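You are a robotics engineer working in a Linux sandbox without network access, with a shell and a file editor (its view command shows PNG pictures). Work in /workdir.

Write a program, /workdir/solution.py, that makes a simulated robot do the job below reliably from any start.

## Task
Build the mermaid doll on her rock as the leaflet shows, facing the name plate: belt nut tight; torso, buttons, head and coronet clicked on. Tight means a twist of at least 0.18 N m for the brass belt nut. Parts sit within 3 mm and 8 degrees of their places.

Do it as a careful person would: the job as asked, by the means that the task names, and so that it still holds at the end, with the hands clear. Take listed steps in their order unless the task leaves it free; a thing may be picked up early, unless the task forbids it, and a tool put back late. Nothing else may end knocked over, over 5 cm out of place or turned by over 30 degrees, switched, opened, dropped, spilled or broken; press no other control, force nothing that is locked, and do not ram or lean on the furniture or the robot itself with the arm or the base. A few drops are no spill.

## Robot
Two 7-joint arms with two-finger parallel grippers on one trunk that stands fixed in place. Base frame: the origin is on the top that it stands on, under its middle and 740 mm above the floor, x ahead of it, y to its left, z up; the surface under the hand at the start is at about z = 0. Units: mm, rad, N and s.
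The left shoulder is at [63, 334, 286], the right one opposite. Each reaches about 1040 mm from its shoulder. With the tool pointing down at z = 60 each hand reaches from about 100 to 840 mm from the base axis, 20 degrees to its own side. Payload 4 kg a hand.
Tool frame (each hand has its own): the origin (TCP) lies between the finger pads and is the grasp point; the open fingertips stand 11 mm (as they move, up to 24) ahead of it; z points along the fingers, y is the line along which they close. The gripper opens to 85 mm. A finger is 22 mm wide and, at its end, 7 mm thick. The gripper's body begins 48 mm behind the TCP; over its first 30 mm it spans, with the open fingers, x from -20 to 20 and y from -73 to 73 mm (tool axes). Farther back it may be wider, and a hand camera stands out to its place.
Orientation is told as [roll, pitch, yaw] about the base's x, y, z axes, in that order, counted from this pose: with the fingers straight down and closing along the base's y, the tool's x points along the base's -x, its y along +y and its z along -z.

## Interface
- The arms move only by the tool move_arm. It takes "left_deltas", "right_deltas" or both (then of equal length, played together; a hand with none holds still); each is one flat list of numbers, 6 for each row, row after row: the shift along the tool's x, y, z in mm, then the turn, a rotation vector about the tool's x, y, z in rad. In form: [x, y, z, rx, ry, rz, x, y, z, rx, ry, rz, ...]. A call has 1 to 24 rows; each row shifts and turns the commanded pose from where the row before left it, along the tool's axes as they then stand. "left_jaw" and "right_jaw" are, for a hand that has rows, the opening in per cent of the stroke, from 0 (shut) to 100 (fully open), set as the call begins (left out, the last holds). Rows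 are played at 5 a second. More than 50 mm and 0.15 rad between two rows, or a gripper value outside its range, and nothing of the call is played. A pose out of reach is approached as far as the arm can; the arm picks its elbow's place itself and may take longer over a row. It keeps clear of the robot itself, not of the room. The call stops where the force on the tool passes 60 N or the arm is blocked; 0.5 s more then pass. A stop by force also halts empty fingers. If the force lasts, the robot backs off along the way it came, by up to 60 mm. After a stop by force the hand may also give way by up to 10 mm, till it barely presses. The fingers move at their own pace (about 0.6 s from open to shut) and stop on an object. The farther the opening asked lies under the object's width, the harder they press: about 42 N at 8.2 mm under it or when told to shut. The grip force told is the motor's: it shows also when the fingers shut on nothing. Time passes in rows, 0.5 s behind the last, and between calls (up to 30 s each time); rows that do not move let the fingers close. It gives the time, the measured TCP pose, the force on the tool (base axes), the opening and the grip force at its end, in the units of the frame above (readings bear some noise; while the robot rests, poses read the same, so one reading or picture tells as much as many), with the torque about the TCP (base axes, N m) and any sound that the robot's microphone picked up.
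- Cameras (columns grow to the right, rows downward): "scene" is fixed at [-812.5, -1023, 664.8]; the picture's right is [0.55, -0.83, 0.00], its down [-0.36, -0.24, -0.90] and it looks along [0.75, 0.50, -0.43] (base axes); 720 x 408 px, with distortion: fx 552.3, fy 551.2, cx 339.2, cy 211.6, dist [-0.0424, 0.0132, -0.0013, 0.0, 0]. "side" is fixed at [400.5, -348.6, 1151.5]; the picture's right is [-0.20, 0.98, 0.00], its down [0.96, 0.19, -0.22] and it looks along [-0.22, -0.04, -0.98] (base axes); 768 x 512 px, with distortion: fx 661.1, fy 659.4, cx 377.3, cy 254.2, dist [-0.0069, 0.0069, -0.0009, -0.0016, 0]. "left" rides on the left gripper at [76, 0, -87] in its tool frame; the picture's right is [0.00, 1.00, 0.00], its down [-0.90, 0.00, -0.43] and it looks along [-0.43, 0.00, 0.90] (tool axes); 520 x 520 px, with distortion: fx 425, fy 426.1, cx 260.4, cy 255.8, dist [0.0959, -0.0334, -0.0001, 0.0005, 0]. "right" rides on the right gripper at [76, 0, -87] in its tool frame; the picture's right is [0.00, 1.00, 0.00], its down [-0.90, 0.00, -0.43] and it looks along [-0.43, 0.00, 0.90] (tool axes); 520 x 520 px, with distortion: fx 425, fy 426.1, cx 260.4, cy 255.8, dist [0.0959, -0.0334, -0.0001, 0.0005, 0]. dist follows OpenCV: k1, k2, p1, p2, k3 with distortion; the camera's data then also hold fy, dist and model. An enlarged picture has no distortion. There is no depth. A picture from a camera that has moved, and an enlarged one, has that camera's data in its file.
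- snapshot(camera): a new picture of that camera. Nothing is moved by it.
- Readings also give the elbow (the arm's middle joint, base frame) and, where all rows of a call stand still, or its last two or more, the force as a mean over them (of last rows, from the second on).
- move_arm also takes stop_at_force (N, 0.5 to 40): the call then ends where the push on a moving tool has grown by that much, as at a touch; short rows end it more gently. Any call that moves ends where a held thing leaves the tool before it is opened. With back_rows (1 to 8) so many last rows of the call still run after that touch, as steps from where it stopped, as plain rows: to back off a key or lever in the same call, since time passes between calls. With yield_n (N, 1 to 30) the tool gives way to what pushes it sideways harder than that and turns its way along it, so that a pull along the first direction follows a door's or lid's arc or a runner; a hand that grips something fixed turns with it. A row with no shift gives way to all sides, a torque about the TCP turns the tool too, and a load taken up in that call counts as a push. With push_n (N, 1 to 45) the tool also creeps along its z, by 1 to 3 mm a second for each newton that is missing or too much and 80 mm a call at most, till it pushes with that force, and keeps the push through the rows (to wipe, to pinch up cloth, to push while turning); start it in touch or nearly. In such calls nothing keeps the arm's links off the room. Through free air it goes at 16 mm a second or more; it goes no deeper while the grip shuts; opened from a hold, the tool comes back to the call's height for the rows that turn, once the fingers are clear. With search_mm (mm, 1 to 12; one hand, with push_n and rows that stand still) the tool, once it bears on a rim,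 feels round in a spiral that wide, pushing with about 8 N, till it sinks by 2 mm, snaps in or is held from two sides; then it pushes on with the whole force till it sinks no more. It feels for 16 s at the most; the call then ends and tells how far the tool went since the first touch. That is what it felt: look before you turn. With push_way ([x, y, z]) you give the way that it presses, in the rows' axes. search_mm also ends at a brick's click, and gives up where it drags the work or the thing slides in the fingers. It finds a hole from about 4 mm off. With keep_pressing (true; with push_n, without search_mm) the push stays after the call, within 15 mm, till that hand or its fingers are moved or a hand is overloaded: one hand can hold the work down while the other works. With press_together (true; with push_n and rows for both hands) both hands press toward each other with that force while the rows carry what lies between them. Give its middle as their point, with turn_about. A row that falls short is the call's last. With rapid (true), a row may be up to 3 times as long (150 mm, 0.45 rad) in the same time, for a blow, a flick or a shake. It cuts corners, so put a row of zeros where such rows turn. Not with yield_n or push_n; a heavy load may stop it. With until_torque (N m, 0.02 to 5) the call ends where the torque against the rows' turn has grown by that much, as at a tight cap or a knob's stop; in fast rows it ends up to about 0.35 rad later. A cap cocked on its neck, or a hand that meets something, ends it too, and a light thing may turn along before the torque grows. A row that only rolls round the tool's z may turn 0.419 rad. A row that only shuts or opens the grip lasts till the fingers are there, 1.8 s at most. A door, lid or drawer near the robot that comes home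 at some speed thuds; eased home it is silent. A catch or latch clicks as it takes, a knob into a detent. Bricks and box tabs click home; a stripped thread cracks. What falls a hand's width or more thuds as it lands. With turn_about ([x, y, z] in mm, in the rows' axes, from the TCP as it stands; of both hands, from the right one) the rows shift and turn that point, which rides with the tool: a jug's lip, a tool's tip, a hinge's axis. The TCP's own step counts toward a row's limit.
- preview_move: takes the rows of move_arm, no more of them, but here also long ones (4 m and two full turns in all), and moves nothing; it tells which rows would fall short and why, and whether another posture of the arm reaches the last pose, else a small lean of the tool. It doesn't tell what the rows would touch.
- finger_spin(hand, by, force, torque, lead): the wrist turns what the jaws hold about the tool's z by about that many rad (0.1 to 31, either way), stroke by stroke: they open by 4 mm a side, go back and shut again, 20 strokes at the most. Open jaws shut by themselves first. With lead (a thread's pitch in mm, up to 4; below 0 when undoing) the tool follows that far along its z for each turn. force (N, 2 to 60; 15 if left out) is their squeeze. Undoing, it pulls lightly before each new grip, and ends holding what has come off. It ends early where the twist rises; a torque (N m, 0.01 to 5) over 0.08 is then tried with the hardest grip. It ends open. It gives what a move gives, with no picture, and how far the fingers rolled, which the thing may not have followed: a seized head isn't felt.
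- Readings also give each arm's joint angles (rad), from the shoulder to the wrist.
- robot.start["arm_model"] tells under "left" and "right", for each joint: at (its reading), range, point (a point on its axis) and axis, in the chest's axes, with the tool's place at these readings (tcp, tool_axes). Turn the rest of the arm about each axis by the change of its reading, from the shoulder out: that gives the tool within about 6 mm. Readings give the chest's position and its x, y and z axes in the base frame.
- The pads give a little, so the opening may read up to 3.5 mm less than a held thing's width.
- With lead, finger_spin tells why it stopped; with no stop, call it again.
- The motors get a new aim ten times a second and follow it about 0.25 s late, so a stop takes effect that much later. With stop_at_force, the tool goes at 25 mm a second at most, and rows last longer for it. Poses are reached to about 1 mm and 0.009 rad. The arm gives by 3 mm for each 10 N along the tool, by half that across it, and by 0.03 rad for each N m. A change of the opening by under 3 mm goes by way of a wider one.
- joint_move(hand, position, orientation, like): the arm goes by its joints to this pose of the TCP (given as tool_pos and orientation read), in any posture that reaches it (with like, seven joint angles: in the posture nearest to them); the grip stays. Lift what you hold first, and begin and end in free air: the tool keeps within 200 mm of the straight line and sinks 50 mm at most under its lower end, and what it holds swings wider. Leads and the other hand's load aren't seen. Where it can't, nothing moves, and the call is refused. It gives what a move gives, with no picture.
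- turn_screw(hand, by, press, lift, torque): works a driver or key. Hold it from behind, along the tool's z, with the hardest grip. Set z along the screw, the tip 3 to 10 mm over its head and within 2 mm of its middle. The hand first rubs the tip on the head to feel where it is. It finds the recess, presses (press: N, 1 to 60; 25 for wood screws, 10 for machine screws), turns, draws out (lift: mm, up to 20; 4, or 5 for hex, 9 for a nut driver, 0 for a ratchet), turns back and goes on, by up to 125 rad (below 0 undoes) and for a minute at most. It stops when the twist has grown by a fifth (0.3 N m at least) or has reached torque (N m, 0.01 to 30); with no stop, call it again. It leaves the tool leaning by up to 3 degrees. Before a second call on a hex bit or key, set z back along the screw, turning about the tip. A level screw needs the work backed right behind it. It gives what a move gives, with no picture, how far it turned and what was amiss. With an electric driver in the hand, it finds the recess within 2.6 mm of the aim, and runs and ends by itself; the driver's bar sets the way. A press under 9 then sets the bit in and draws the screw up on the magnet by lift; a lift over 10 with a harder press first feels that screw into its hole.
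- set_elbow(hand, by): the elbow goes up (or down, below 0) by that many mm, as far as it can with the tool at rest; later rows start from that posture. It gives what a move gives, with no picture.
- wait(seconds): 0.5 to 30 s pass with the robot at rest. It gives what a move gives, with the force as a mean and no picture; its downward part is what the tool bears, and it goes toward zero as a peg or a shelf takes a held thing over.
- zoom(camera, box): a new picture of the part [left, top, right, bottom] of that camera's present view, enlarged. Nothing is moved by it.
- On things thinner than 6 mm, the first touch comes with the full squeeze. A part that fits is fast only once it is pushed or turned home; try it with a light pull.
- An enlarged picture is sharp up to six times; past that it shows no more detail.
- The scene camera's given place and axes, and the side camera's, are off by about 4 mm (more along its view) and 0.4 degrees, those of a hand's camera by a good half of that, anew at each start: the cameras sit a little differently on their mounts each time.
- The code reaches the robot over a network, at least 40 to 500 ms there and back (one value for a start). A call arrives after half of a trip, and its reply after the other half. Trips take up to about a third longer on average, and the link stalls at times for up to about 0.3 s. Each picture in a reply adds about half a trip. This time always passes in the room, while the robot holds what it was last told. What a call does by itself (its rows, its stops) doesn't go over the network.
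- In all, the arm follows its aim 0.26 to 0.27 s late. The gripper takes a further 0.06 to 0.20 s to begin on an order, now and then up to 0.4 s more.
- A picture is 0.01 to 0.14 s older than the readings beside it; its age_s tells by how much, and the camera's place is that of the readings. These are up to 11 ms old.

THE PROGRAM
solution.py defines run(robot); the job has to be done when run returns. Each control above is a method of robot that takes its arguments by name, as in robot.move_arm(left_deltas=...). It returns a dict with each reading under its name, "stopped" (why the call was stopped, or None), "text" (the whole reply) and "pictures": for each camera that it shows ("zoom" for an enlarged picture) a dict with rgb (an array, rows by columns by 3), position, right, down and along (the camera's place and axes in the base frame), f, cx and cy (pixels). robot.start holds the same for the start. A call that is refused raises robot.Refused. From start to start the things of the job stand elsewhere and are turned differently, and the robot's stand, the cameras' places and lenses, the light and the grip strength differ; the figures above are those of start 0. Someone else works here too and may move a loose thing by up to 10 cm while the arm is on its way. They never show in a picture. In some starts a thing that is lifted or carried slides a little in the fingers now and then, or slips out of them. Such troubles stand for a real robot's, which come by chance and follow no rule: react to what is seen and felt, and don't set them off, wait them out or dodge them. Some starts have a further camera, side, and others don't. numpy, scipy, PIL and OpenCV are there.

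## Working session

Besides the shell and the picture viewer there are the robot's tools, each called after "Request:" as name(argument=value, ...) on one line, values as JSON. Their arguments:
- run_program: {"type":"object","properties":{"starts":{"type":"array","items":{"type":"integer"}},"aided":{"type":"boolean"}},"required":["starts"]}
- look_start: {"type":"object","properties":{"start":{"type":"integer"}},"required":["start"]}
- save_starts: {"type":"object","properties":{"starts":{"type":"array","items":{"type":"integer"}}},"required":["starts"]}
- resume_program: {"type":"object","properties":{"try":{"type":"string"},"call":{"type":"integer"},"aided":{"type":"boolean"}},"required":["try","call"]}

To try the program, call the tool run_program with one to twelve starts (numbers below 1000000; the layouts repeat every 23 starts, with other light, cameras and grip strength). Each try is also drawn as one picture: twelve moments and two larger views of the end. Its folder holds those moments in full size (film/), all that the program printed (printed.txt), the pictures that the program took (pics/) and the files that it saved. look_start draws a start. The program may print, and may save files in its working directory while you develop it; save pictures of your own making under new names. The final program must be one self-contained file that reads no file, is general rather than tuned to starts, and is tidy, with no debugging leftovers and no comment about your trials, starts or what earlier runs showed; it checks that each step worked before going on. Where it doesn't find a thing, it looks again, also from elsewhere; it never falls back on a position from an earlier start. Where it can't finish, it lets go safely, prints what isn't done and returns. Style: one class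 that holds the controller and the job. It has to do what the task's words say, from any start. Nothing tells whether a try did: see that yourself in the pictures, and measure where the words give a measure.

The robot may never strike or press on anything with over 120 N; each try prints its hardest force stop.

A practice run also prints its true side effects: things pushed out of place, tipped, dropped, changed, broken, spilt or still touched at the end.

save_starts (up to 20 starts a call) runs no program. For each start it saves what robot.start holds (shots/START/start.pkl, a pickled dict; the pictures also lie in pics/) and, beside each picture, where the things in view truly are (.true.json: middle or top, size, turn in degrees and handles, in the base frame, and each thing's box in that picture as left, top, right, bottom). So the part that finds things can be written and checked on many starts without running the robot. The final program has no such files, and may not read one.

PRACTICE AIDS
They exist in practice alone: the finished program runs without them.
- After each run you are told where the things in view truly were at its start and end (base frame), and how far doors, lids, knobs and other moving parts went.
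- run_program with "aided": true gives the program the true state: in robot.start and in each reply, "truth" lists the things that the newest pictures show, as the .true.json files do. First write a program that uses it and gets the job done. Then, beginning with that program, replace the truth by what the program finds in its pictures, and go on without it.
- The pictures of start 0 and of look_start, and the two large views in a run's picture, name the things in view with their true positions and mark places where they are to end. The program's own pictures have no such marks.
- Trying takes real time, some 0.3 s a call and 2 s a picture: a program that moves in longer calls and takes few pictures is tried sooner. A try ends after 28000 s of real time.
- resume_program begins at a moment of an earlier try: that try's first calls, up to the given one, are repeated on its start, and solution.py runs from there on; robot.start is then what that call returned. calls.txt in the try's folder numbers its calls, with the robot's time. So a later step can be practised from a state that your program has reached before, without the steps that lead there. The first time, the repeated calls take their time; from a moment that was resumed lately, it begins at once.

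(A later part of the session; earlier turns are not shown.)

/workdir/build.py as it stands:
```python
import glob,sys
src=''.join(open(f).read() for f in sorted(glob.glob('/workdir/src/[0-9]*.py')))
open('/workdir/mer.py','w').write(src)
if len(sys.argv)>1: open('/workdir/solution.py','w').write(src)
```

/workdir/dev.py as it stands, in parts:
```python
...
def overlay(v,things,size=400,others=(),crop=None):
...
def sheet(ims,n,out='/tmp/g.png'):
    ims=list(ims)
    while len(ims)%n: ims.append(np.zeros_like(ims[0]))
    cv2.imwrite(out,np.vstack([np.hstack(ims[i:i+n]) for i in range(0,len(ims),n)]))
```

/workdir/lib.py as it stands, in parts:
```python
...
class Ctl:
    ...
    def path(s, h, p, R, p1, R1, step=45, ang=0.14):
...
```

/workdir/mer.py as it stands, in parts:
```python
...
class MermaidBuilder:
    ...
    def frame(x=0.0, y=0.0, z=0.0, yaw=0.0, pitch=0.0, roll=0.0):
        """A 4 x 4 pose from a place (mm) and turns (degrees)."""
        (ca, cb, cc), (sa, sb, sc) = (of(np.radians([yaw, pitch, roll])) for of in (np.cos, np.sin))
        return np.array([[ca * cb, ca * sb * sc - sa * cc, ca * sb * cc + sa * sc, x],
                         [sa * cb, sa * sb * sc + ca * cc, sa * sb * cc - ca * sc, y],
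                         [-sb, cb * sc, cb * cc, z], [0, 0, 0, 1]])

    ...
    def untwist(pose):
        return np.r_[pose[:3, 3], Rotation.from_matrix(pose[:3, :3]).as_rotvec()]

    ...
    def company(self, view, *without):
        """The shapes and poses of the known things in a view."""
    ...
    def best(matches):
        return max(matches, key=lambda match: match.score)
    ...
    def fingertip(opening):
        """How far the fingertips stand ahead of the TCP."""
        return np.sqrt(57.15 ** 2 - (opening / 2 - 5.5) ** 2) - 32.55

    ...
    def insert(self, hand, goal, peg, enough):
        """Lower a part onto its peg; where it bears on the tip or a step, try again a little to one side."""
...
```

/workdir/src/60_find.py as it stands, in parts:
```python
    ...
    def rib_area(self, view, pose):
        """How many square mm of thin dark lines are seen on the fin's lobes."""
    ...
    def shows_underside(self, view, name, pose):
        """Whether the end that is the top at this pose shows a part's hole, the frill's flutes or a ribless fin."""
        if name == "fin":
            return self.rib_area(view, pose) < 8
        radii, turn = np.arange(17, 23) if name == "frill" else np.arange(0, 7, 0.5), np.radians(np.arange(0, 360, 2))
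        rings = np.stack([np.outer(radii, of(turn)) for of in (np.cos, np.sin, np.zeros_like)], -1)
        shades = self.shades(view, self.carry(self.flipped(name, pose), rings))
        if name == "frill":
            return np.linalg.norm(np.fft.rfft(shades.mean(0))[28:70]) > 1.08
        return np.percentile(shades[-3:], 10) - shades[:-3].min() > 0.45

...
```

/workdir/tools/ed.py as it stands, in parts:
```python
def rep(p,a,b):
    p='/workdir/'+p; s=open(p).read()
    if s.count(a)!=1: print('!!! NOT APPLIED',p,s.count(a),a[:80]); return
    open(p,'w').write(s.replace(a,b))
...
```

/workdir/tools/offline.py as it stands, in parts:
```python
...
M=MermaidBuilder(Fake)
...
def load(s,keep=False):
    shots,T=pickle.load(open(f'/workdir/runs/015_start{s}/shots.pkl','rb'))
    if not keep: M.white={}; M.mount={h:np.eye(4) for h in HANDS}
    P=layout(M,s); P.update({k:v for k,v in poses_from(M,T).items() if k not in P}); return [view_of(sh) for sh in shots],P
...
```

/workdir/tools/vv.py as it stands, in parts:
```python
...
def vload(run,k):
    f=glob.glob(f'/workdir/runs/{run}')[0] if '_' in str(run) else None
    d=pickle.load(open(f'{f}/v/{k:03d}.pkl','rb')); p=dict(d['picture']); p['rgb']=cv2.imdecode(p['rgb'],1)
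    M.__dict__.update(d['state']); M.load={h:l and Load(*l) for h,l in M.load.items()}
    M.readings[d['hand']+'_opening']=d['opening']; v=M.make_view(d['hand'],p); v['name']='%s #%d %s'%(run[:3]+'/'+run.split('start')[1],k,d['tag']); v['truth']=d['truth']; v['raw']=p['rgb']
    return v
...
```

```bash
cd /workdir; cat src/40_moves.py src/30_room.py; grep -n "def flipped" -A6 src/*.py; cat /tmp/rib.py
```

```text
    # ------------------------------------------------------------------ moving

    def call(self, control, **arguments):
        if self.readings["time"] > self.deadline:
            raise Overdue()
        reply = getattr(self.robot, control)(**arguments)
        self.readings.update(reply)
        self.clicked |= any(sound in str(reply.get("heard")) for sound in ("snap", "click"))
        self.slipped |= "left the tool" in (reply.get("stopped") or "")
        return reply

    def tool(self, hand):
        turn = Rotation.from_euler("xyz", self.readings[hand + "_orientation"]).as_rotvec()
        return self.twist(np.r_[self.readings[hand + "_tool_pos"], turn]) @ POINTING_DOWN

    def opening(self, hand):
        return float(np.clip(self.readings[hand + "_opening"], 0, STROKE))

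    def has_slipped(self, hand):
        return bool(self.load[hand]) and (self.slipped or self.opening(hand) < self.load[hand].width - 5)

    def force(self, hand):
        return np.array(self.readings[hand + "_wrist_force"], float)

    def line(self, start, goal, step, turn=0.14):
        """Evenly spaced poses from start to goal, both included."""
        spin = self.untwist(np.linalg.inv(start) @ goal)[3:]
        shift = goal[:3, 3] - start[:3, 3]
        count = max(1, int(np.ceil(max(np.linalg.norm(shift) / step, np.linalg.norm(spin) / turn))))
        return [self.shifted(start @ self.twist(np.r_[0, 0, 0, spin * share]), shift * share)
                for share in np.linspace(0, 1, count + 1)]

    def move(self, hand, *goals, step=45.0, opening=None, rest=0, **options):
        """Go along straight lines through the goals, in rows of one length or one for each goal."""
        poses = [self.aim[hand]]
        for goal, length in zip(goals, np.broadcast_to(step, len(goals))):
            poses += self.line(poses[-1], goal, length)[1:]
        rows = [self.untwist(np.linalg.inv(a) @ b) for a, b in zip(poses, poses[1:])] + [np.zeros(6)] * rest
        if opening is not None:
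            options[hand + "_jaw"] = float(np.clip(100 * opening / STROKE, 0, 100))
        while True:
            reply = self.call("move_arm", **{hand + "_deltas": np.ravel(rows[:24]).tolist()}, **options)
            rows = rows[24:]
            if reply["stopped"] or not rows:
                break
        self.aim[hand] = self.tool(hand) if reply["stopped"] else poses[-1]
        return reply

    def jaws(self, hand, opening):
        self.move(hand, opening=opening, rest=1)

    def rise(self, hand, by, **options):
        return self.move(hand, self.shifted(self.aim[hand], UP * by), **options)

    def is_free(self, hand, poses, opening, points, margin=12.0):
        """Whether the hand and its load keep clear of everything at these poses."""
        for pose in poses:
            if self.gap(hand, pose, opening, points) < margin:
                return False
            if self.load[hand]:
                load = self.carry(pose @ self.load[hand].pose, self.clouds[self.load[hand].name])
                inside = ((points > load.min(0) - margin) & (points < load.max(0) + margin)).all(1)
                if inside.any() or load[:, 2].min() < min(margin, 12):
                    return False
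        angles = np.array([self.posture(hand, pose) for pose in poses])
        return len(poses) < 2 or np.abs(np.diff(angles, axis=0)).max() < 1.0

    def is_upright(self, hand):
        """Whether the arm stands near the elbow-up posture that the plans count on."""
        angles = self.posture(hand, self.tool(hand))
        now = np.array(self.readings[hand + "_joint angles"])
        return angles is not None and np.abs(angles - now).max() < 0.6

    def above(self, hand, pose, height, opening, points):
        """Free ways from a pose up to the travelling height, where the tool leans little; the straightest first."""
        rise, lean = UP * max(height - pose[2, 3], 0), self.lean_of(pose @ POINTING_DOWN)
        axis = np.cross(pose[:3, 2], -UP) / max(np.sin(np.radians(lean)), 1e-6)
        asides = [length * self.frame(yaw=heading)[:3, 0]
                  for length in (0, 70, 150, 260) for heading in range(0, 360 if length else 1, 45)]
        for aside, left in itertools.product(asides, (min(lean, 35), 0)[:1 + (lean > 10)]):
            top = self.shifted(pose, rise + aside)
            top[:3, :3] = Rotation.from_rotvec(axis * np.radians(lean - left)).as_matrix() @ pose[:3, :3]
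            if self.posture(hand, top, 0.6) is None or not self.is_free(hand, [top], opening, points, 8):
                continue
            for first in (0.5, 0.25, 0.8, 0.1, 0) if aside.any() or left < lean else (0,):
                way = [self.shifted(pose, rise * first), top]
                steps = self.line(pose, way[0], 12)[1:] + self.line(*way, 12, 0.06)[1:]
                if self.is_free(hand, steps, opening, points, 2):
                    yield way[0 if first else 1:]
                    break

    def folded(self, hand, heading):
        """The tool's pose with the arm folded up high and swung round to this heading."""
        return self.frame(*SHOULDER[hand][:2], 430, heading) @ self.frame(270, yaw=180) @ POINTING_DOWN

    def swings(self, hand, first, last, opening):
        """Poses by way of which the joints take a hand from one pose to another, clear of the room, or None."""
        folds = [self.folded(hand, np.degrees(self.posture(hand, pose)[0]) * (-1 if hand == "left" else 1))
                 for pose in (first, last)]
        blind = self.room is None and np.linalg.norm((folds[1] - folds[0])[:3, 3]) > 330
        for between in ([], folds[:1], folds[1:], folds)[int(blind):]:
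            ends, way = [self.posture(hand, pose) for pose in (first, *between, last)], []
            for start, end in zip(ends, ends[1:]):
                poses = np.array([self.chain(hand, angles)[1] for angles in np.linspace(start, end, 13)])
                if any(self.room_gap(self.hand_corners(pose, opening)) < 6 for pose in poses[1:]):
                    break
                bulge = np.linalg.norm((poses - np.linspace(poses[0], poses[-1], 13))[:, :3, 3], axis=1).max()
                way += [poses[-1]] if bulge < 180 else [poses[6], poses[-1]]
            else:
                return way[:-1] + [last]
        return None

    def route(self, hand, goal, opening, points):
        """The way up from where the hand is, the swings of the arm that follow, and the way down to a goal."""
        start, load = self.aim[hand], self.load[hand]
        hang = max(self.carry(load.pose, self.clouds[load.name])[:, 2].max() + 10, 30) if load else 30
        height = max(points[:, 2].max(initial=0) + hang + 65, 380 if self.room is None else 290)
        for level in (height, height + 70):
            rises = list(itertools.islice(self.above(hand, start, level, self.opening(hand), points), 3))
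            for fall in itertools.islice(self.above(hand, goal, level, opening, points), 6):
                if not rises:
                    return [self.shifted(start, UP * max(level - start[2, 3], 0))], fall[-1:], fall[::-1]
                for rise in rises:
                    swings = self.swings(hand, rise[-1], fall[-1], opening)
                    if swings:
                        return rise, swings, fall[::-1]
        self.failed.append((hand, goal))
        raise Setback("there is no free way for the %s hand" % hand)

    def straight_way(self, hand, goal, opening, points):
        """Goals that lead straight to a pose or over what lies between, if that keeps the arm in its posture."""
        start, last, wide = self.aim[hand], self.posture(hand, goal), max(opening, self.opening(hand))
        if not self.is_upright(hand) or last is None:
            return None
        change = np.abs(last - self.readings[hand + "_joint angles"])
        if change[0] > 0.9 or np.linalg.norm(self.untwist(np.linalg.inv(start) @ goal)[3:]) > 1.9:
            return None
        openings = [wide] if self.load[hand] else [wide, wide / 2, 0]
        if all(self.is_free(hand, self.line(start, goal, 15)[1:], each, points, 15) for each in openings):
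            return [goal]
        for height in max(start[2, 3], goal[2, 3]) + np.arange(0, 200, 45):
            first, second = (self.shifted(end, UP * (height - end[2, 3])) for end in (start, goal))
            if (all(self.is_free(hand, self.line(first, second, 20), each, points, 25) for each in openings)
                    and self.is_free(hand, self.line(start, first, 12)[1:], self.opening(hand), points, 2)
                    and self.is_free(hand, self.line(second, goal, 12), opening, points, 2)):
                return [first, second, goal]
        return None

    def swing(self, hand, goal):
        """Go by the joints to a pose, or else to one above it; returns whether the robot found a way."""
        for pose in (self.shifted(goal, UP * height) for height in (0, 80, 160)):
            angles = self.posture(hand, pose)
            if angles is None:
                continue
            orientation = Rotation.from_matrix((pose @ POINTING_DOWN)[:3, :3]).as_euler("xyz")
            try:
                self.check(self.call("joint_move", hand=hand, position=pose[:3, 3].tolist(),
                                     orientation=orientation.tolist(), like=angles.tolist()))
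            except self.robot.Refused:
                continue
            self.aim[hand] = pose
            return True
        return False

    def travel(self, hand, goal, opening=None):
        """Take a hand through free air: along straight lines if it can, else by its joints, high over everything."""
        points, last = self.obstacles(), self.opening(hand) if opening is None else opening
        way, changes = self.straight_way(hand, goal, last, points), abs(last - self.opening(hand)) > 3
        if way is None:
            rise, swings, fall = self.route(hand, goal, last, points)
            if np.linalg.norm(rise[-1] - self.aim[hand]) > 0.1:
                self.check(self.move(hand, *rise))
            if changes:
                self.jaws(hand, opening)
            if not [self.swing(hand, pose) for pose in swings][-1]:
                self.failed.append((hand, goal))
                raise Setback("the %s arm finds no way there" % hand)
            way = fall + [goal]
        elif len(way) > 1 and changes:
            self.check(self.move(hand, way.pop(0)))
            self.jaws(hand, opening)
        self.arrive(hand, goal, self.move(hand, *way, opening=opening, rest=2))

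    def check(self, reply):
        if reply["stopped"]:
            raise Setback("a move was stopped: %s" % reply["stopped"])

    def arrive(self, hand, goal, reply):
        """Make sure that a hand has got to its goal."""
        self.check(reply)
        for _ in range(2):
            miss = self.untwist(np.linalg.inv(self.tool(hand)) @ goal)
            if np.linalg.norm(miss[:3]) < 6 and np.linalg.norm(miss[3:]) < 0.04:
                return
            self.aim[hand] = self.tool(hand)
            self.check(self.move(hand, goal, step=5, stop_at_force=10, rest=2))
        self.aim[hand] = self.tool(hand)
        self.failed.append((hand, goal))
        raise Setback("the %s hand fell short" % hand)

    def park(self, hand):
        """Fold an arm away on its own side."""
        goal = self.folded(hand, 105 if hand == "left" else -105)
        if np.linalg.norm(self.tool(hand)[:3, 3] - goal[:3, 3]) > 30:
            self.travel(hand, goal, None if self.load[hand] else STROKE)

    def use(self, hand):
        self.park("right" if hand == "left" else "left")
        self.hand = hand

    # ------------------------------------------------------------------ the arm's reach and the room it needs

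    def posture(self, hand, pose, spare=0):
        """Joint angles (radians) with the elbow up, or None where the pose is out of reach; spare keeps a reserve."""
        reach = pose[:3, 3] - WRIST * pose[:3, 2] - SHOULDER[hand]
        length, out = np.linalg.norm(reach), np.hypot(*reach[:2])
        if not 248 + 16 * spare < length < 728 - 12 * spare or out < 105 + 15 * spare:
            return None
        bend = np.arccos((length ** 2 - UPPER_ARM ** 2 - FOREARM ** 2) / (2 * UPPER_ARM * FOREARM))
        swing = np.arctan2(reach[1], reach[0])
        lift = np.arctan2(out, reach[2]) - np.arctan2(FOREARM * np.sin(bend), UPPER_ARM + FOREARM * np.cos(bend))
        if -swing * np.sign(SHOULDER[hand][1]) > (1.7 if lift < 1 else 1.42):  # the trunk is in the way
            return None
        rest = self.frame(yaw=np.degrees(swing), pitch=np.degrees(lift + bend))[:3, :3].T @ pose[:3, :3] * [-1, -1, 1]
        if abs(rest[1, 2]) < 0.03:
            wrist = 0.0, np.arctan2(rest[0, 2], rest[2, 2]), np.arctan2(-rest[1, 0], rest[1, 1])
        else:
            wrist = -np.arctan2(rest[1, 2], rest[0, 2]), np.arccos(rest[2, 2]), -np.arctan2(rest[2, 1], -rest[2, 0])
        if (np.abs([swing, *wrist]) > np.array([2.7, 2.1, 2.03, 3.0]) - 0.08 * spare).any():
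            return None
        angles = np.array([swing, lift, 0, bend, *wrist])
        return angles * ([-1, 1, -1, 1, -1, 1, -1] if hand == "left" else 1)

    def chain(self, hand, angles):
        """The elbow's place and the tool's pose at these joint angles."""
        q = np.degrees(angles) * ([-1, 1, -1, 1, -1, 1, -1] if hand == "left" else 1)
        elbow = self.frame(*SHOULDER[hand], q[0], q[1]) @ self.frame(0, 0, UPPER_ARM, -q[2], q[3])
        return elbow[:3, 3], elbow @ self.frame(0, 0, FOREARM, -q[4], q[5]) @ self.frame(0, 0, WRIST, 180 - q[6])

    @staticmethod
    def fingertip(opening):
        """How far the fingertips stand ahead of the TCP."""
        return np.sqrt(57.15 ** 2 - (opening / 2 - 5.5) ** 2) - 32.55

    def hand_boxes(self, opening):
        """The +y half of the hand as boxes in the tool's frame: pad, finger, links, palm, plug, camera."""
        tip, half = self.fingertip(opening), opening / 2
        return np.array([
            [-11, 11, half, half + 7, tip - 38, tip], [-9, 9, half + 7, half + 14, tip - 38, tip - 5],
            [-19, 19, half + 1, half + 33, tip - 56, tip - 37], [-20, 20, 0.6 * half + 2, half + 40, -60, tip - 56],
            [-20, 20, 0, 30, -95, -48], [-20, 20, 0, 73, -95, -60], [-56, -37, 0, 18, -120, -81],
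            [63, 96, 0, 14, -117, -81], [36, 70, 0, 5, -126, -100], [30, 78, 0, 45, -160, -135]])

    def hand_gap(self, pose, opening, points):
        """The least distance of points from the hand and the wrist."""
        local = (points - pose[:3, 3]) @ pose[:3, :3]
        out = np.hypot(local[:, 0], local[:, 1])
        near = (out < 130) & (local[:, 2] < 55)
        local, out = local[near], out[near]
        if not len(local):
            return 30.0
        local[:, 1] = np.abs(local[:, 1])
        boxes = self.hand_boxes(opening)
        beyond = np.maximum(boxes[:, ::2] - local[:, None], local[:, None] - boxes[:, 1::2])
        gap = (np.linalg.norm(np.maximum(beyond, 0), axis=-1) + np.minimum(beyond.max(-1), 0)).min()
        for radius, first, last in ((38, -200, -92), (55, -370, -200)):
            along = np.maximum(np.maximum(first - local[:, 2], local[:, 2] - last), 0)
            gap = min(gap, np.hypot(np.maximum(out - radius, 0), along).min())
        return min(gap, 30.0)

    def hand_corners(self, pose, opening):
        half = np.vstack([list(itertools.product(*box.reshape(3, 2))) for box in self.hand_boxes(opening)])
        wrist = [(x, y, z) for x in (-45, 45) for y in (-45, 45) for z in (-200, -280, -360)]
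        return self.carry(pose, np.vstack([half, half * [1, -1, 1], wrist]))

    def obstacles(self, *without):
        """Points on the known things that aren't in a hand; a lost doll counts where it was last seen."""
        poses = {name: self.missing[name] for name in ("rock", *self.mounted) if name in self.missing}
        poses.update(self.poses)
        return np.vstack([np.zeros((0, 3))]
                         + [self.carry(pose, self.clouds[name]) for name, pose in poses.items() if name not in without])

    def room_gap(self, corners, wary=True):
        """The least distance from the robot's columns, the leaflets, the walls and, if wary, the other kit's side."""
        radius = np.interp(corners[:, 2], [40, 130, 200, 400, 1400], [47, 51, 62, 62, -938])
        gaps = [np.hypot(*(corners[:, :2] - shoulder[:2]).T) - radius for shoulder in SHOULDER.values()]
        gaps.append(np.hypot(*corners[:, :2].T) - 72 + np.clip(corners[:, 2] - 150, 0, 25))
        if self.room is not None:
            across, back, height = self.carry(np.linalg.inv(self.room), corners).T
            for foot, aside in ((212, np.abs(across) - 225), (160, across + 470)):
                gaps.append(np.maximum.reduce([0.87 * (foot + 0.56 * height - back), height - 275, aside]))
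            gaps += [398 - back, across + 1160] + [np.maximum(across + 415, height - 35)] * wary
        return min(gap.min() for gap in gaps)

    def gap(self, hand, pose, opening, points, spare=0):
        """The free room round a hand; there is none where the arm can't hold that pose."""
        angles = self.posture(hand, pose, spare)
        if angles is None:
            return -np.inf
        corners = self.hand_corners(pose, opening)
        lowest = corners[:, 2].min() + 0.5
        if lowest < 0:
            return -np.inf
        wrist = self.carry(pose, [0, 0, -WRIST])
        forearm, high = self.chain(hand, angles)[0] - wrist, points[points[:, 2] > wrist[2] - 80] - wrist
        off = high - np.clip(high @ forearm / FOREARM ** 2, 0, 1)[:, None] * forearm
        return min(self.room_gap(corners, spare == 1) - 5 * spare,
                   self.hand_gap(pose, opening, points[points[:, 2] > lowest]),
                   np.linalg.norm(off, axis=1).min(initial=np.inf) - 55)

src/25_look.py:99:    def flipped(self, name, pose):
src/25_look.py-100-        """A part's pose with its ends changed over."""
src/25_look.py-101-        return pose @ self.frame(z=self.clouds[name][:, 2].max(), roll=180)
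src/25_look.py-102-
src/25_look.py-103-    def upright(self, pose):
src/25_look.py-104-        return self.frame(*pose[:3, 3], self.yaw_of(pose))
src/25_look.py-105-
import sys; sys.path.insert(0,'/workdir/tools')
from vv import *
import re
for f in sorted(glob.glob('/workdir/runs/0[23][069]*/log.txt')):
    run=f.split('/')[-2]
    if run<'026': continue
    txt=open(f).read()
    for m in re.finditer(r'LYING #(\d+)-(\d+) fin \[.*?lean (\d+)',txt):
        a,b=int(m[1]),int(m[2]); nxt=[int(k) for k in re.findall(r'examine #(\d+) . fin',txt[m.end():].split('LYING')[0])][:2]
        try: vload(run,b+1)
        except Exception: continue
        P=M.poses.get('fin')
        if P is None: continue
        out=[]
        for k in list(range(a+1,b+1))+nxt:
            v=vload(run,k); s=v['pose'][:3,3]-M.middle('fin',P); fc=P[:3,2]@s/np.linalg.norm(s); Q=P if fc>0 else M.flipped('fin',P)
            out.append('%.0f(%.1f)'%(M.rib_area(v,Q),abs(fc)))
        print(run,a,'said',m[3],*out,flush=True)
```

```bash
cd /workdir; cat src/03_shapes.py | grep -n -A4 '"fin"'; cat src/25_look.py; cat tools/ed.py; cat /tmp/ld.py; cat /tmp/sweep.sh
```

```text
36:    "fin": [("pink", "lathe", 0, 0, 1, [10.9, 0, 12.8, 2, 13, 8.4, 10.3, 12]),
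37-            ("pink", "egg", 0, -16.8, 5.9, 10.7, 10.6, 5.7, 0),
38-            ("pink", "mirror", "egg", 21, -41.9, 5.4, 30.5, 15.1, 5, -60)],
39-    "purple": [("purple", "lathe", 0, 0, 1, [11.5, 0, 13.3, 4, 15.2, 10, 16.1, 16, 16.5, 20.5, 14, 24])],
40-    "blue": [("blue", "lathe", 0, 0, 1, [15.1, 0, 17.1, 4, 19.2, 10, 20.4, 16, 21, 20.5, 18.7, 24])],
    # ------------------------------------------------------------------ pictures

    def table_colour(self, rgb):
        """The commonest colour of a picture that shows mostly table."""
        pixels = cv2.resize(rgb, None, fx=0.25, fy=0.25, interpolation=cv2.INTER_AREA).reshape(-1, 3).astype(float)
        pixels = pixels[pixels.sum(1) > 0.6 * np.percentile(pixels.sum(1), 70)]
        chroma = self.chroma(pixels)
        middle = np.median(chroma, axis=0)
        for radius in (0.04, 0.025, 0.015, 0.015):
            distance = np.linalg.norm(chroma - middle, axis=1)
            near = distance <= max(radius, np.percentile(distance, 10))
            middle = chroma[near].mean(0)
        return np.median(pixels[near], axis=0)

    def make_view(self, hand, picture):
        """A hand's picture without distortion and with the table's colour as grey, its camera and the fingers in it."""
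        rgb, centre = picture["rgb"], np.array([picture["cx"], picture["cy"]])
        if "dist" in picture:
            given = np.array([[picture["f"], 0, centre[0]], [0, picture["fy"], centre[1]], [0, 0, 1]])
            plain = np.array([[picture["f"], 0, centre[0]], [0, picture["f"], centre[1]], [0, 0, 1]])
            grid = cv2.initUndistortRectifyMap(given, np.array(picture["dist"], float), None, plain,
                                               rgb.shape[1::-1], cv2.CV_32FC1)
            rgb = cv2.remap(rgb, *grid, cv2.INTER_CUBIC, borderMode=cv2.BORDER_REPLICATE)
        if hand not in self.white:
            self.white[hand] = self.table_colour(rgb)
        axes = Rotation.from_matrix(np.c_[picture["right"], picture["down"], picture["along"]])
        pose = self.twist(np.r_[picture["position"], axes.as_rotvec()])
        tool = pose @ np.linalg.inv(CAMERA)
        fingers = self.shape([("hand", "box", *box * [1, 1, side, side, 1, 1])
                              for box in self.hand_boxes(self.opening(hand))[:4] for side in (1, -1)])
        pose = pose @ self.mount[hand]
        return dict(rgb=(rgb / self.white[hand]).astype(np.float32), f=picture["f"], centre=centre, pose=pose,
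                    inverse=np.linalg.inv(pose), tool=tool, side=hand, hand=[(fingers, tool)], blurred={})

    def snapshot(self, hand):
        return self.make_view(hand, self.call("snapshot", camera=hand)["pictures"][hand])

    def close_up(self, hand, points, margin):
        """An enlarged picture of these points with a margin (mm) round them."""
        lens = self.robot.start["pictures"][hand]
        seen = self.carry(np.linalg.inv(self.tool(hand) @ CAMERA @ self.mount[hand]), points)
        depth = np.maximum(seen[:, 2:], 60)
        flat = seen[:, :2] / depth
        flat *= 1 + lens["dist"][0] * np.minimum((flat ** 2).sum(1, keepdims=True), 0.5)
        pixels, rim = flat * lens["f"] + [lens["cx"], lens["cy"]], margin * lens["f"] / depth
        low, high = np.clip([(pixels - rim).min(0), (pixels + rim).max(0)], 0, PICTURE)
        half = np.clip((high - low).max() / 2, PICTURE / 12, PICTURE / 2 - 1)
        middle = np.clip((low + high) / 2, half + 0.5, PICTURE - half - 0.5)
        box = np.r_[middle - half, middle + half].tolist()
        return self.make_view(hand, self.call("zoom", camera=hand, box=box)["pictures"]["zoom"])

    def viewpoints(self, hand, point, distance, tilts):
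        """Free poses of a hand that show a point from this distance: what each costs, its tilt and the pose."""
        points, found = self.obstacles(), []
        for tilt, heading in itertools.product(tilts, range(0, 360, 20)):
            pose = self.frame(yaw=heading, pitch=-tilt) @ POINTING_DOWN
            pose = self.shifted(pose, point - self.carry(pose @ CAMERA, [0, -0.08 * distance, distance]))
            if self.gap(hand, pose, STROKE, points, 1) > 20 and not self.failures(hand, pose):
                found.append((self.strain(hand, pose), tilt, pose))
        return found

    def is_hidden(self, point, eye, without):
        """Whether a known thing lies between an eye and a point."""
        way, points = (eye - point) / np.linalg.norm(eye - point), self.obstacles(without) - point
        along = points @ way
        return ((along > 20) & (np.linalg.norm(points - along[:, None] * way, axis=1) < 12)).any()

    def go_and_see(self, first, point, distance, tilts, name=None):
        """Bring this hand, or else the other, to the handiest pose that shows a point, past all but a named part."""
        for hand in [first] if self.load[first] else sorted(HANDS, key=lambda hand: hand != first):
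            now, found = np.linalg.inv(self.aim[hand]), []
            for k, (cost, tilt, pose) in enumerate(self.viewpoints(hand, point, distance, tilts)):
                cost += 0.2 * abs(tilt - tilts[0]) + 3 * np.linalg.norm(self.untwist(now @ pose)[3:])
                found.append((cost + 15 * bool(name and self.is_hidden(point, (pose @ CAMERA)[:3, 3], name)), k, pose))
            if found:
                self.use(hand)
                self.travel(hand, min(found)[2], None if self.load[hand] else STROKE)
                return hand
        raise Setback("there is no view of that place")

    def company(self, view, *without):
        """The shapes and poses of the known things in a view."""
        poses, load, found = dict(self.poses), self.load[view["side"]], []
        if load:
            poses[load.name] = view["tool"] @ load.pose
        for name, pose in poses.items():
            pixels = self.project(view, self.carry(pose, self.clouds[name]))
            if name not in without and (pixels.max(0) > -20).all() and (pixels.min(0) < PICTURE + 20).all():
                found.append((self.shapes[name], pose))
        return found

    def middle(self, name, pose):
        return self.carry(pose, (self.clouds[name].min(0) + self.clouds[name].max(0)) / 2)

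    def turned(self, pose, turn):
        """A pose turned about the vertical through its origin."""
        return self.shifted(self.frame(yaw=turn) @ self.shifted(pose, -pose[:3, 3]), pose[:3, 3])

    def flipped(self, name, pose):
        """A part's pose with its ends changed over."""
        return pose @ self.frame(z=self.clouds[name][:, 2].max(), roll=180)

    def upright(self, pose):
        return self.frame(*pose[:3, 3], self.yaw_of(pose))

    def is_tipped(self, pose):
        return self.lean_of(pose) > TIPPED

    @staticmethod
    def best(matches):
        return max(matches, key=lambda match: match.score)
def rep(p,a,b):
    p='/workdir/'+p; s=open(p).read()
    if s.count(a)!=1: print('!!! NOT APPLIED',p,s.count(a),a[:80]); return
    open(p,'w').write(s.replace(a,b))
def between(p,a,b,new):
    p='/workdir/'+p; s=open(p).read()
    try: i=s.index(a); j=s.index(b,i+1) if b else len(s)
    except ValueError: print('!!! NOT APPLIED',p,a[:80]); return
    open(p,'w').write(s[:i]+new+s[j:])
import glob,re,collections
import numpy as np
rows=[]
for f in sorted(glob.glob('/workdir/runs/0[23][06789]*/log.txt')):
    run=f.split('/')[-2]; first=None; name=None; told=False
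    if run<'026': continue
    for l in open(f):
        m=re.search(r' grasp ([a-z ]+) (left|right) cost',l)
        if m: name=m[1]; first=None; told=False
        m=re.search(r' load #(\d+) ([\d.]+)/([\d.]+) \[(.*?)\]',l)
        if m:
            sc=max(float(m[2]),float(m[3])); e=np.array(m[4].split(),float)
            if first is None: first=sc; n=0; continue
            n+=1
            rows.append((run,int(m[1]),name,first,sc,n,e))
if __name__=='__main__':
    by=collections.defaultdict(list)
    for r in rows:
        if r[5]==1: by[r[2]].append((r[3],r[4]))
    for k,v in by.items(): v=np.array(v); print(k[:10],len(v),'first',np.percentile(v[:,0],[5,50]).round(2),'then',np.percentile(v[:,1],[0,10,50]).round(2))
    print([(r[0][1:3]+'/'+r[0][9:],r[1],r[2][:6],r[3],r[4]) for r in rows if r[5]==1 and r[4]<0.6*r[3]])
    print([(r[0][1:3]+'/'+r[0][9:],r[1],r[2][:6],r[4],r[6][[0,2,4]].tolist()) for r in rows if r[5]==1 and (np.abs(r[6][:3]).max()>1.5 or abs(r[6][4])>3)])
#!/bin/bash
# sweep.sh from to words
a=$1; b=$2; shift; shift
seq $a $b | xargs -P2 -I{} sh -c "timeout 40 python3 /workdir/tools/sim.py {}, $* || echo TIME {}" 2>&1 | cut -c1-230
```

```bash
cd /workdir; sed -i 's/return pose @ self.frame(z=self.clouds\[name\]\[:, 2\].max(), roll=180)/return pose @ self.frame(z=self.clouds[name][:, 2].max(), pitch=180)/' src/25_look.py; python3 build.py; cd tools; time python3 /tmp/rib.py; cat vv.py
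```

```text
026_start8 156 said 178 0(1.0) 0(1.0) 0(1.0) 0(0.8) 0(0.5) 0(0.2)
026_start8 165 said 179 38(1.0) 37(1.0) 40(1.0) 35(1.0) 65(0.5) 40(0.2)
029_start16 178 said 174 79(1.0) 91(1.0) 83(1.0) 68(0.7) 63(1.0) 130(0.9)
029_start16 188 said 180 46(1.0) 46(1.0) 48(1.0) 37(0.8) 112(0.7) 34(0.4)
029_start16 196 said 0 48(1.0) 47(1.0) 49(1.0) 33(0.8) 32(0.8) 21(0.6)
029_start19 28 said 0 37(1.0) 38(1.0) 36(1.0) 42(0.8) 47(0.6) 91(0.4)
029_start8 102 said 0 43(1.0) 43(1.0) 44(1.0) 43(0.8) 48(0.6) 189(0.4)
030_start16 136 said 180 39(1.0) 39(1.0) 41(1.0) 41(0.8) 50(0.5) 115(0.2)
030_start16 145 said 180 0(1.0) 0(1.0) 0(1.0) 0(0.8) 0(0.5) 47(0.2)
030_start16 154 said 180 39(1.0) 41(1.0) 43(1.0) 36(0.7) 49(0.6) 104(0.3)
030_start16 163 said 180 3(1.0) 3(1.0) 4(1.0) 0(0.8) 1(0.5) 16(0.2)
030_start2 35 said 0 42(1.0) 40(1.0) 42(1.0) 44(0.8) 47(0.6) 183(0.4)
030_start5 105 said 0 37(1.0) 38(1.0) 37(1.0) 40(0.8) 44(0.9) 100(0.7)
030_start7 102 said 0 40(1.0) 41(1.0) 42(1.0) 49(0.6) 104(1.0) 145(0.9)
030_start8 132 said 155 52(0.7) 49(0.7) 49(0.7) 56(0.3)
030_start8 151 said 24 45(0.8) 48(0.8) 48(0.8) 54(0.3) 46(0.8) 44(0.7)
"""Loads the pictures (v/NNN.pkl) of a dev run, with the program's state at that moment."""
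import sys; sys.path.insert(0,'/workdir'); sys.path.insert(0,'/workdir/tools')
from offline import *
def vload(run,k):
    f=glob.glob(f'/workdir/runs/{run}')[0] if '_' in str(run) else None
    d=pickle.load(open(f'{f}/v/{k:03d}.pkl','rb')); p=dict(d['picture']); p['rgb']=cv2.imdecode(p['rgb'],1)
    M.__dict__.update(d['state']); M.load={h:l and Load(*l) for h,l in M.load.items()}
    M.readings[d['hand']+'_opening']=d['opening']; v=M.make_view(d['hand'],p); v['name']='%s #%d %s'%(run[:3]+'/'+run.split('start')[1],k,d['tag']); v['truth']=d['truth']; v['raw']=p['rgb']
    return v
def known(v):
    P=dict(M.poses); l=M.load[v['side']]
    if l: P[l.name]=v['tool']@l.pose
    return P
if __name__=='__main__':
    a=sys.argv[1:]; n=int(a.pop(0)); size=int(a.pop(0)); ims=[]; ov=False
    for x in a:
        if x=='o': ov=True
        elif x=='n': ov=False
        elif '_' in x: run=x
        else:
            ks=range(int(x.split('-')[0]),int(x.split('-')[-1])+1)
            for k in ks:
                v=vload(run,k); ims.append(overlay(v,M.company(v) if ov else [],size))
    sheet(ims,n)
def settle(**aims):
    """Readings that fit the aims."""
    M.aim.update(aims)
    for h in HANDS:
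        T=M.aim[h]; M.readings[h+'_tool_pos']=T[:3,3]; M.readings[h+'_orientation']=Rotation.from_matrix((T@POINTING_DOWN)[:3,:3]).as_euler('xyz')
        q=M.posture(h,T); M.readings[h+'_joint angles']=np.zeros(7) if q is None else q; M.readings.setdefault(h+'_opening',85.)
def tilt_of(T): return np.degrees(np.arcsin(-T[2,0]))
real	0m2.719s
user	0m3.078s
sys	0m0.104s
```

```bash
cd /workdir/tools; python3 - <<'E'
from ed import rep
rep('src/60_find.py',"return self.rib_area(view, pose) < 8","return self.rib_area(view, pose) < 15")
E
cd ..; python3 build.py; python3 /tmp/ld.py | cut -c1-1500; grep -n "fin" runs/030_start5/log.txt | head -5; grep -E "load #1(1[6-9]|2[0-9]|3[0-5])" runs/030_start5/log.txt | cut -c1-150
```

```text
torso 46 first [0.62 0.69] then [0.43 0.57 0.66]
right arm 46 first [0.44 0.7 ] then [0.34 0.46 0.66]
left arm 35 first [0.58 0.73] then [0.3  0.46 0.68]
right butt 56 first [0.43 0.49] then [0.35 0.41 0.52]
left butto 41 first [0.36 0.49] then [0.32 0.39 0.46]
necklace 34 first [0.71 0.78] then [0.45 0.55 0.6 ]
head 37 first [0.32 0.54] then [0.01 0.45 0.49]
wig 34 first [0.52 0.84] then [0.49 0.65 0.86]
coronet 46 first [0.57 0.75] then [0.51 0.58 0.72]
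starfish 43 first [0.63 0.77] then [0.   0.84 0.86]
nut 27 first [0.78 0.83] then [0.68 0.79 0.8 ]
seaweed 34 first [0.64 0.72] then [0.49 0.53 0.68]
coral 37 first [0.72 0.79] then [0.74 0.77 0.8 ]
urchin 42 first [0.4  0.52] then [0.22 0.33 0.62]
fin 38 first [0.47 0.58] then [0.15 0.61 0.65]
purple tai 32 first [0.72 0.8 ] then [0.75 0.76 0.81]
blue tail  30 first [0.73 0.81] then [0.8  0.82 0.86]
teal tail  28 first [0.67 0.8 ] then [0.69 0.82 0.85]
green tail 28 first [0.63 0.79] then [0.77 0.8  0.85]
frill 26 first [0.68 0.72] then [0.51 0.74 0.77]
[('26/10', 30, 'starfi', 0.84, 0.0), ('26/2', 52, 'left a', 0.78, 0.39), ('26/2', 97, 'neckla', 0.82, 0.45), ('26/8', 109, 'urchin', 0.48, 0.23), ('26/8', 117, 'urchin', 0.6, 0.32), ('27/241', 173, 'left b', 0.56, 0.33), ('28/467', 180, 'left b', 0.58, 0.32), ('28/475', 153, 'left a', 0.7, 0.3), ('29/0', 72, 'left a', 0.66, 0.39), ('29/8', 44, 'urchin', 0.49, 0.27), ('30/5', 118, 'fin', 0.57, 0.15), ('30/8', 53, 'urchin', 0.6, 0.22)]
[('26/2', 120, 'wig', 0.79, [0.1, -1.1, -3.4]), ('26/9', 82, 'teal t', 0.72, [-1.7, -0.0, 0.6]), ('27/230', 53, 'starfi', 0.79, [2.3, -2.4, -0.7]), ('27/239', 33, 'urchin', 0.66, [0.2, 0.6, -4.8]), ('27/239', 42, 'urchin', 0.51, [1.5, -1.1, -4.0]), ('27/244', 78, 'purple', 0.75, [1.3, -1.6, 1.7]), ('27/244', 111, 'green ', 0.83, [0.3, -6.5, 1.9]), ('27/251', 51, 'seawee', 0.51, [-0.2, -1.9, 0.5]), ('27/251', 123, 'nut', 0.79, [-0.2, 2.7, -0.6]), ('28/464', 118, 'green ', 0.84, [0.2, -5.6, 1.0]), ('28/464', 156, 'right ', 0.67, [0.4, -1.2, 4.2]), ('28/475', 77, 'purple', 0.8, [1.2, -2.9, 3.3]), ('28/475', 153, 'left a', 0.3, [-0.0, 1.8, 3.0]), ('29/14', 98, 'right ', 0.64, [1.9, -3.5, -1.0]), ('29/3', 163, 'left b', 0.44, [-1.7, -0.7, 0.5]), ('30/16', 38, 'urchin', 0.67, [1.9, -3.2, -10.1]),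 ('30/3', 192, 'neckla', 0.51, [1.4, 2.0, 10.8]), ('30/5', 38, 'urchin', 0.66, [2.1, -1.9, -3.7]), ('30/5', 49, 'urchin', 0.73, [0.4, 0.7, -4.9]), ('30/5', 118, 'fin', 0.15, [-0.1, 3.3, -0.8]), ('30/8', 42, 'urchin', 0.41, [0.5, -1.8, -6.6]), ('30/9', 97, 'right ', 0.75, [1.6, -2.3, -1.1])]
1:[0 0s] PLAN 5 ['urchin?', 'starfish?', 'fin?', 'purple!', 'blue', 'teal!', 'green!', 'frill?', 'nut?']
6:[18 52s]  search ('tray', 'urchin', 'starfish', 'seaweed', 'coral', 'fin', 'purple tail section', 'blue tail section', 'teal tail section', 'green tail section', 'frill', 'nut')
12:[26 57s]  examine #12 l fin 0.61 [180.5 222.1  -0. ] -104 d [-4.5 -1.1 -0.  -0.  -0.   4.3]
123:[275 597s] Setback: the fingers did not shut on the starfish.
145:[315 676s] == fin real 719 cpu 33
[380 815s]  load #118 0.07/0.15 [-0.1 -0.1  3.3 -0.  -0.8  0.5] w 25.5 to seat [ -1.1   0.4 159.5]
[382 817s]  load #119 0.14/0.15 [ 0.   0.  -0.   0.  -0.1 -0.1] w 25.5 to seat [  0.2   0.  152.3]
[385 821s]  load #120 0.15/0.15 [-0.   0.  -0.   0.  -0.1 -0. ] w 25.5 to seat [  0.3  -0.4 153.9]
[388 825s]  load #121 0.14/0.15 [ 0.  -0.  -0.  -0.  -0.   0.2] w 25.5 to seat [ -0.9  -1.2 153.9]
[391 828s]  load #122 0.15/0.15 [-0.  0. -0.  0. -0. -0.] w 25.5 to seat [  0.1  -1.9 155.1]
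[394 832s]  load #123 0.14/0.15 [-0.  0.  0.  0. -0. -0.] w 25.5 to seat [  0.6  -3.5 155. ]
[397 836s]  load #124 0.14/0.15 [ 0.   0.  -0.  -0.  -0.   0.1] w 25.5 to seat [ -1.5  -3.7 154.4]
[400 840s]  load #125 0.14/0.15 [ 0. -0. -0. -0. -0.  0.] w 25.5 to seat [ -0.2  -4.5 155.2]
[403 844s]  load #126 0.15/0.15 [ 0.  -0.   0.   0.   0.  -0.1] w 25.5 to seat [ -1.1  -5.2 155.8]
[406 849s]  load #127 0.15/0.15 [ 0.   0.   0.   0.  -0.  -0.3] w 25.5 to seat [ -1.5  -7.8 155.7]
[409 853s]  load #128 0.14/0.14 [-0.  -0.   0.  -0.  -0.   0.3] w 25.5 to seat [ -1.7  -7.8 154.7]
[412 856s]  load #129 0.15/0.15 [-0.   0.   0.   0.1  0.  -0.3] w 25.5 to seat [ -1.7  -7.9 154.8]
[415 861s]  load #130 0.14/0.14 [-0.  -0.   0.   0.   0.   0.1] w 25.5 to seat [ -2.   -9.9 154. ]
[418 865s]  load #131 0.14/0.14 [ 0.   0.   0.   0.   0.  -0.1] w 25.5 to seat [ -1.9  -9.5 151.9]
[421 870s]  load #132 0.14/0.15 [-0.  -0.  -0.   0.  -0.   0.2] w 25.5 to seat [ -1.4 -13.7 143.7]
[424 874s]  load #133 0.14/0.15 [-0. -0. -0.  0. -0.  0.] w 25.5 to seat [ -1.9 -13.7 143.5]
[427 878s]  load #134 0.14/0.15 [-0.  -0.   0.   0.  -0.   0.1] w 25.5 to seat [ -2.6 -14.  142.7]
[430 882s]  load #135 0.14/0.15 [ 0.  -0.   0.  -0.   0.   0.1] w 25.5 to seat [ -1.  -14.7 143. ]
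```

```bash
cd /workdir/tools; cat > /tmp/pv.py <<'E'
import sys; sys.path.insert(0,'/workdir/tools')
from vv import *
ims=[]
for run,k in [('030_start5',118),('026_start2',52),('026_start8',109),('026_start8',117),('027_start241',173),('028_start467',180),('028_start475',153),('029_start0',72),('029_start8',44),('030_start8',53),('030_start3',192),('030_start16',38)]:
    v=vload(run,k); name,held,width=M.load[v['side']]
    pose,others=v['tool']@held,M.company(v,name); axes=v['tool']@M.frame(z=M.fingertip(width)-5)
    t=time.time()
    base=M.fit([v],M.shapes[name],pose,(2,.4,3,1,6,3),7,others,axes)
    ms=[M.fit([v],M.shapes[name],axes@M.frame(pitch=p)@np.linalg.inv(axes)@pose,(2,.4,3,1,6,3),7,others,axes) for p in (-45,-30,-15,15,30,45)]
    b=M.best(ms); e=M.untwist(np.linalg.inv(axes)@b.pose@np.linalg.inv(pose)@axes)
    print(run,k,name,'%.2f'%base.score,[round(m.score,2) for m in ms],e[:3].round(1),np.degrees(e[3:]).round(),'%.1fs'%(time.time()-t))
    ims.append(overlay(v,[(M.shapes[name],b.pose)],330))
sheet(ims,4)
E
sed -i '1a import time' /tmp/pv.py; python3 /tmp/pv.py | sed 's/np.float64//g'
```

```text
030_start5 118 fin 0.13 [0.56, 0.56, 0.56, 0.12, 0.1, 0.09] [-0.3 -0.   6.6] [ -2. -39.   1.] 0.3s
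026_start2 52 left arm 0.37 [0.46, 0.35, 0.28, 0.24, 0.22, 0.12] [-0.3  0.1  2.3] [ -0. -46.   1.] 0.2s
026_start8 109 urchin 0.25 [0.25, 0.24, 0.24, 0.22, 0.27, 0.28] [1.6 0.2 2.3] [-1. 43.  1.] 0.1s
026_start8 117 urchin 0.32 [0.33, 0.34, 0.28, 0.34, 0.33, 0.31] [ 1.6 -0.  -1.1] [ -0. -31.  -0.] 0.1s
027_start241 173 left button 0.31 [0.27, 0.29, 0.3, 0.28, 0.36, 0.36] [-1.3  0.  -2. ] [-0. 32.  0.] 0.1s
028_start467 180 left button 0.31 [0.3, 0.3, 0.3, 0.34, 0.33, 0.23] [-1.  -0.1 -0.4] [ 0. 15.  0.] 0.1s
028_start475 153 left arm 0.38 [0.14, 0.23, 0.27, 0.32, 0.15, 0.09] [-0.4  0.2  0.5] [ 0.  5. -7.] 0.2s
029_start0 72 left arm 0.35 [0.13, 0.11, 0.15, 0.19, 0.25, 0.27] [-1.8 -0.  -2.8] [ 0. 44. -0.] 0.2s
029_start8 44 urchin 0.27 [0.27, 0.25, 0.29, 0.24, 0.22, 0.23] [-1.3 -0.   0.8] [  0. -11.  -0.] 0.1s
030_start8 53 urchin 0.21 [0.21, 0.23, 0.23, 0.22, 0.24, 0.23] [-0.4 -0.4  2.3] [-0. 33.  0.] 0.1s
030_start3 192 necklace 0.51 [0.46, 0.37, 0.39, 0.56, 0.59, 0.55] [-1.1 -0.1  0.2] [ 0. 31. -1.] 0.2s
030_start16 38 urchin 0.68 [0.46, 0.64, 0.66, 0.65, 0.64, 0.58] [ 0.4 -0.1 -0.1] [ -0. -14.   1.] 0.1s
```

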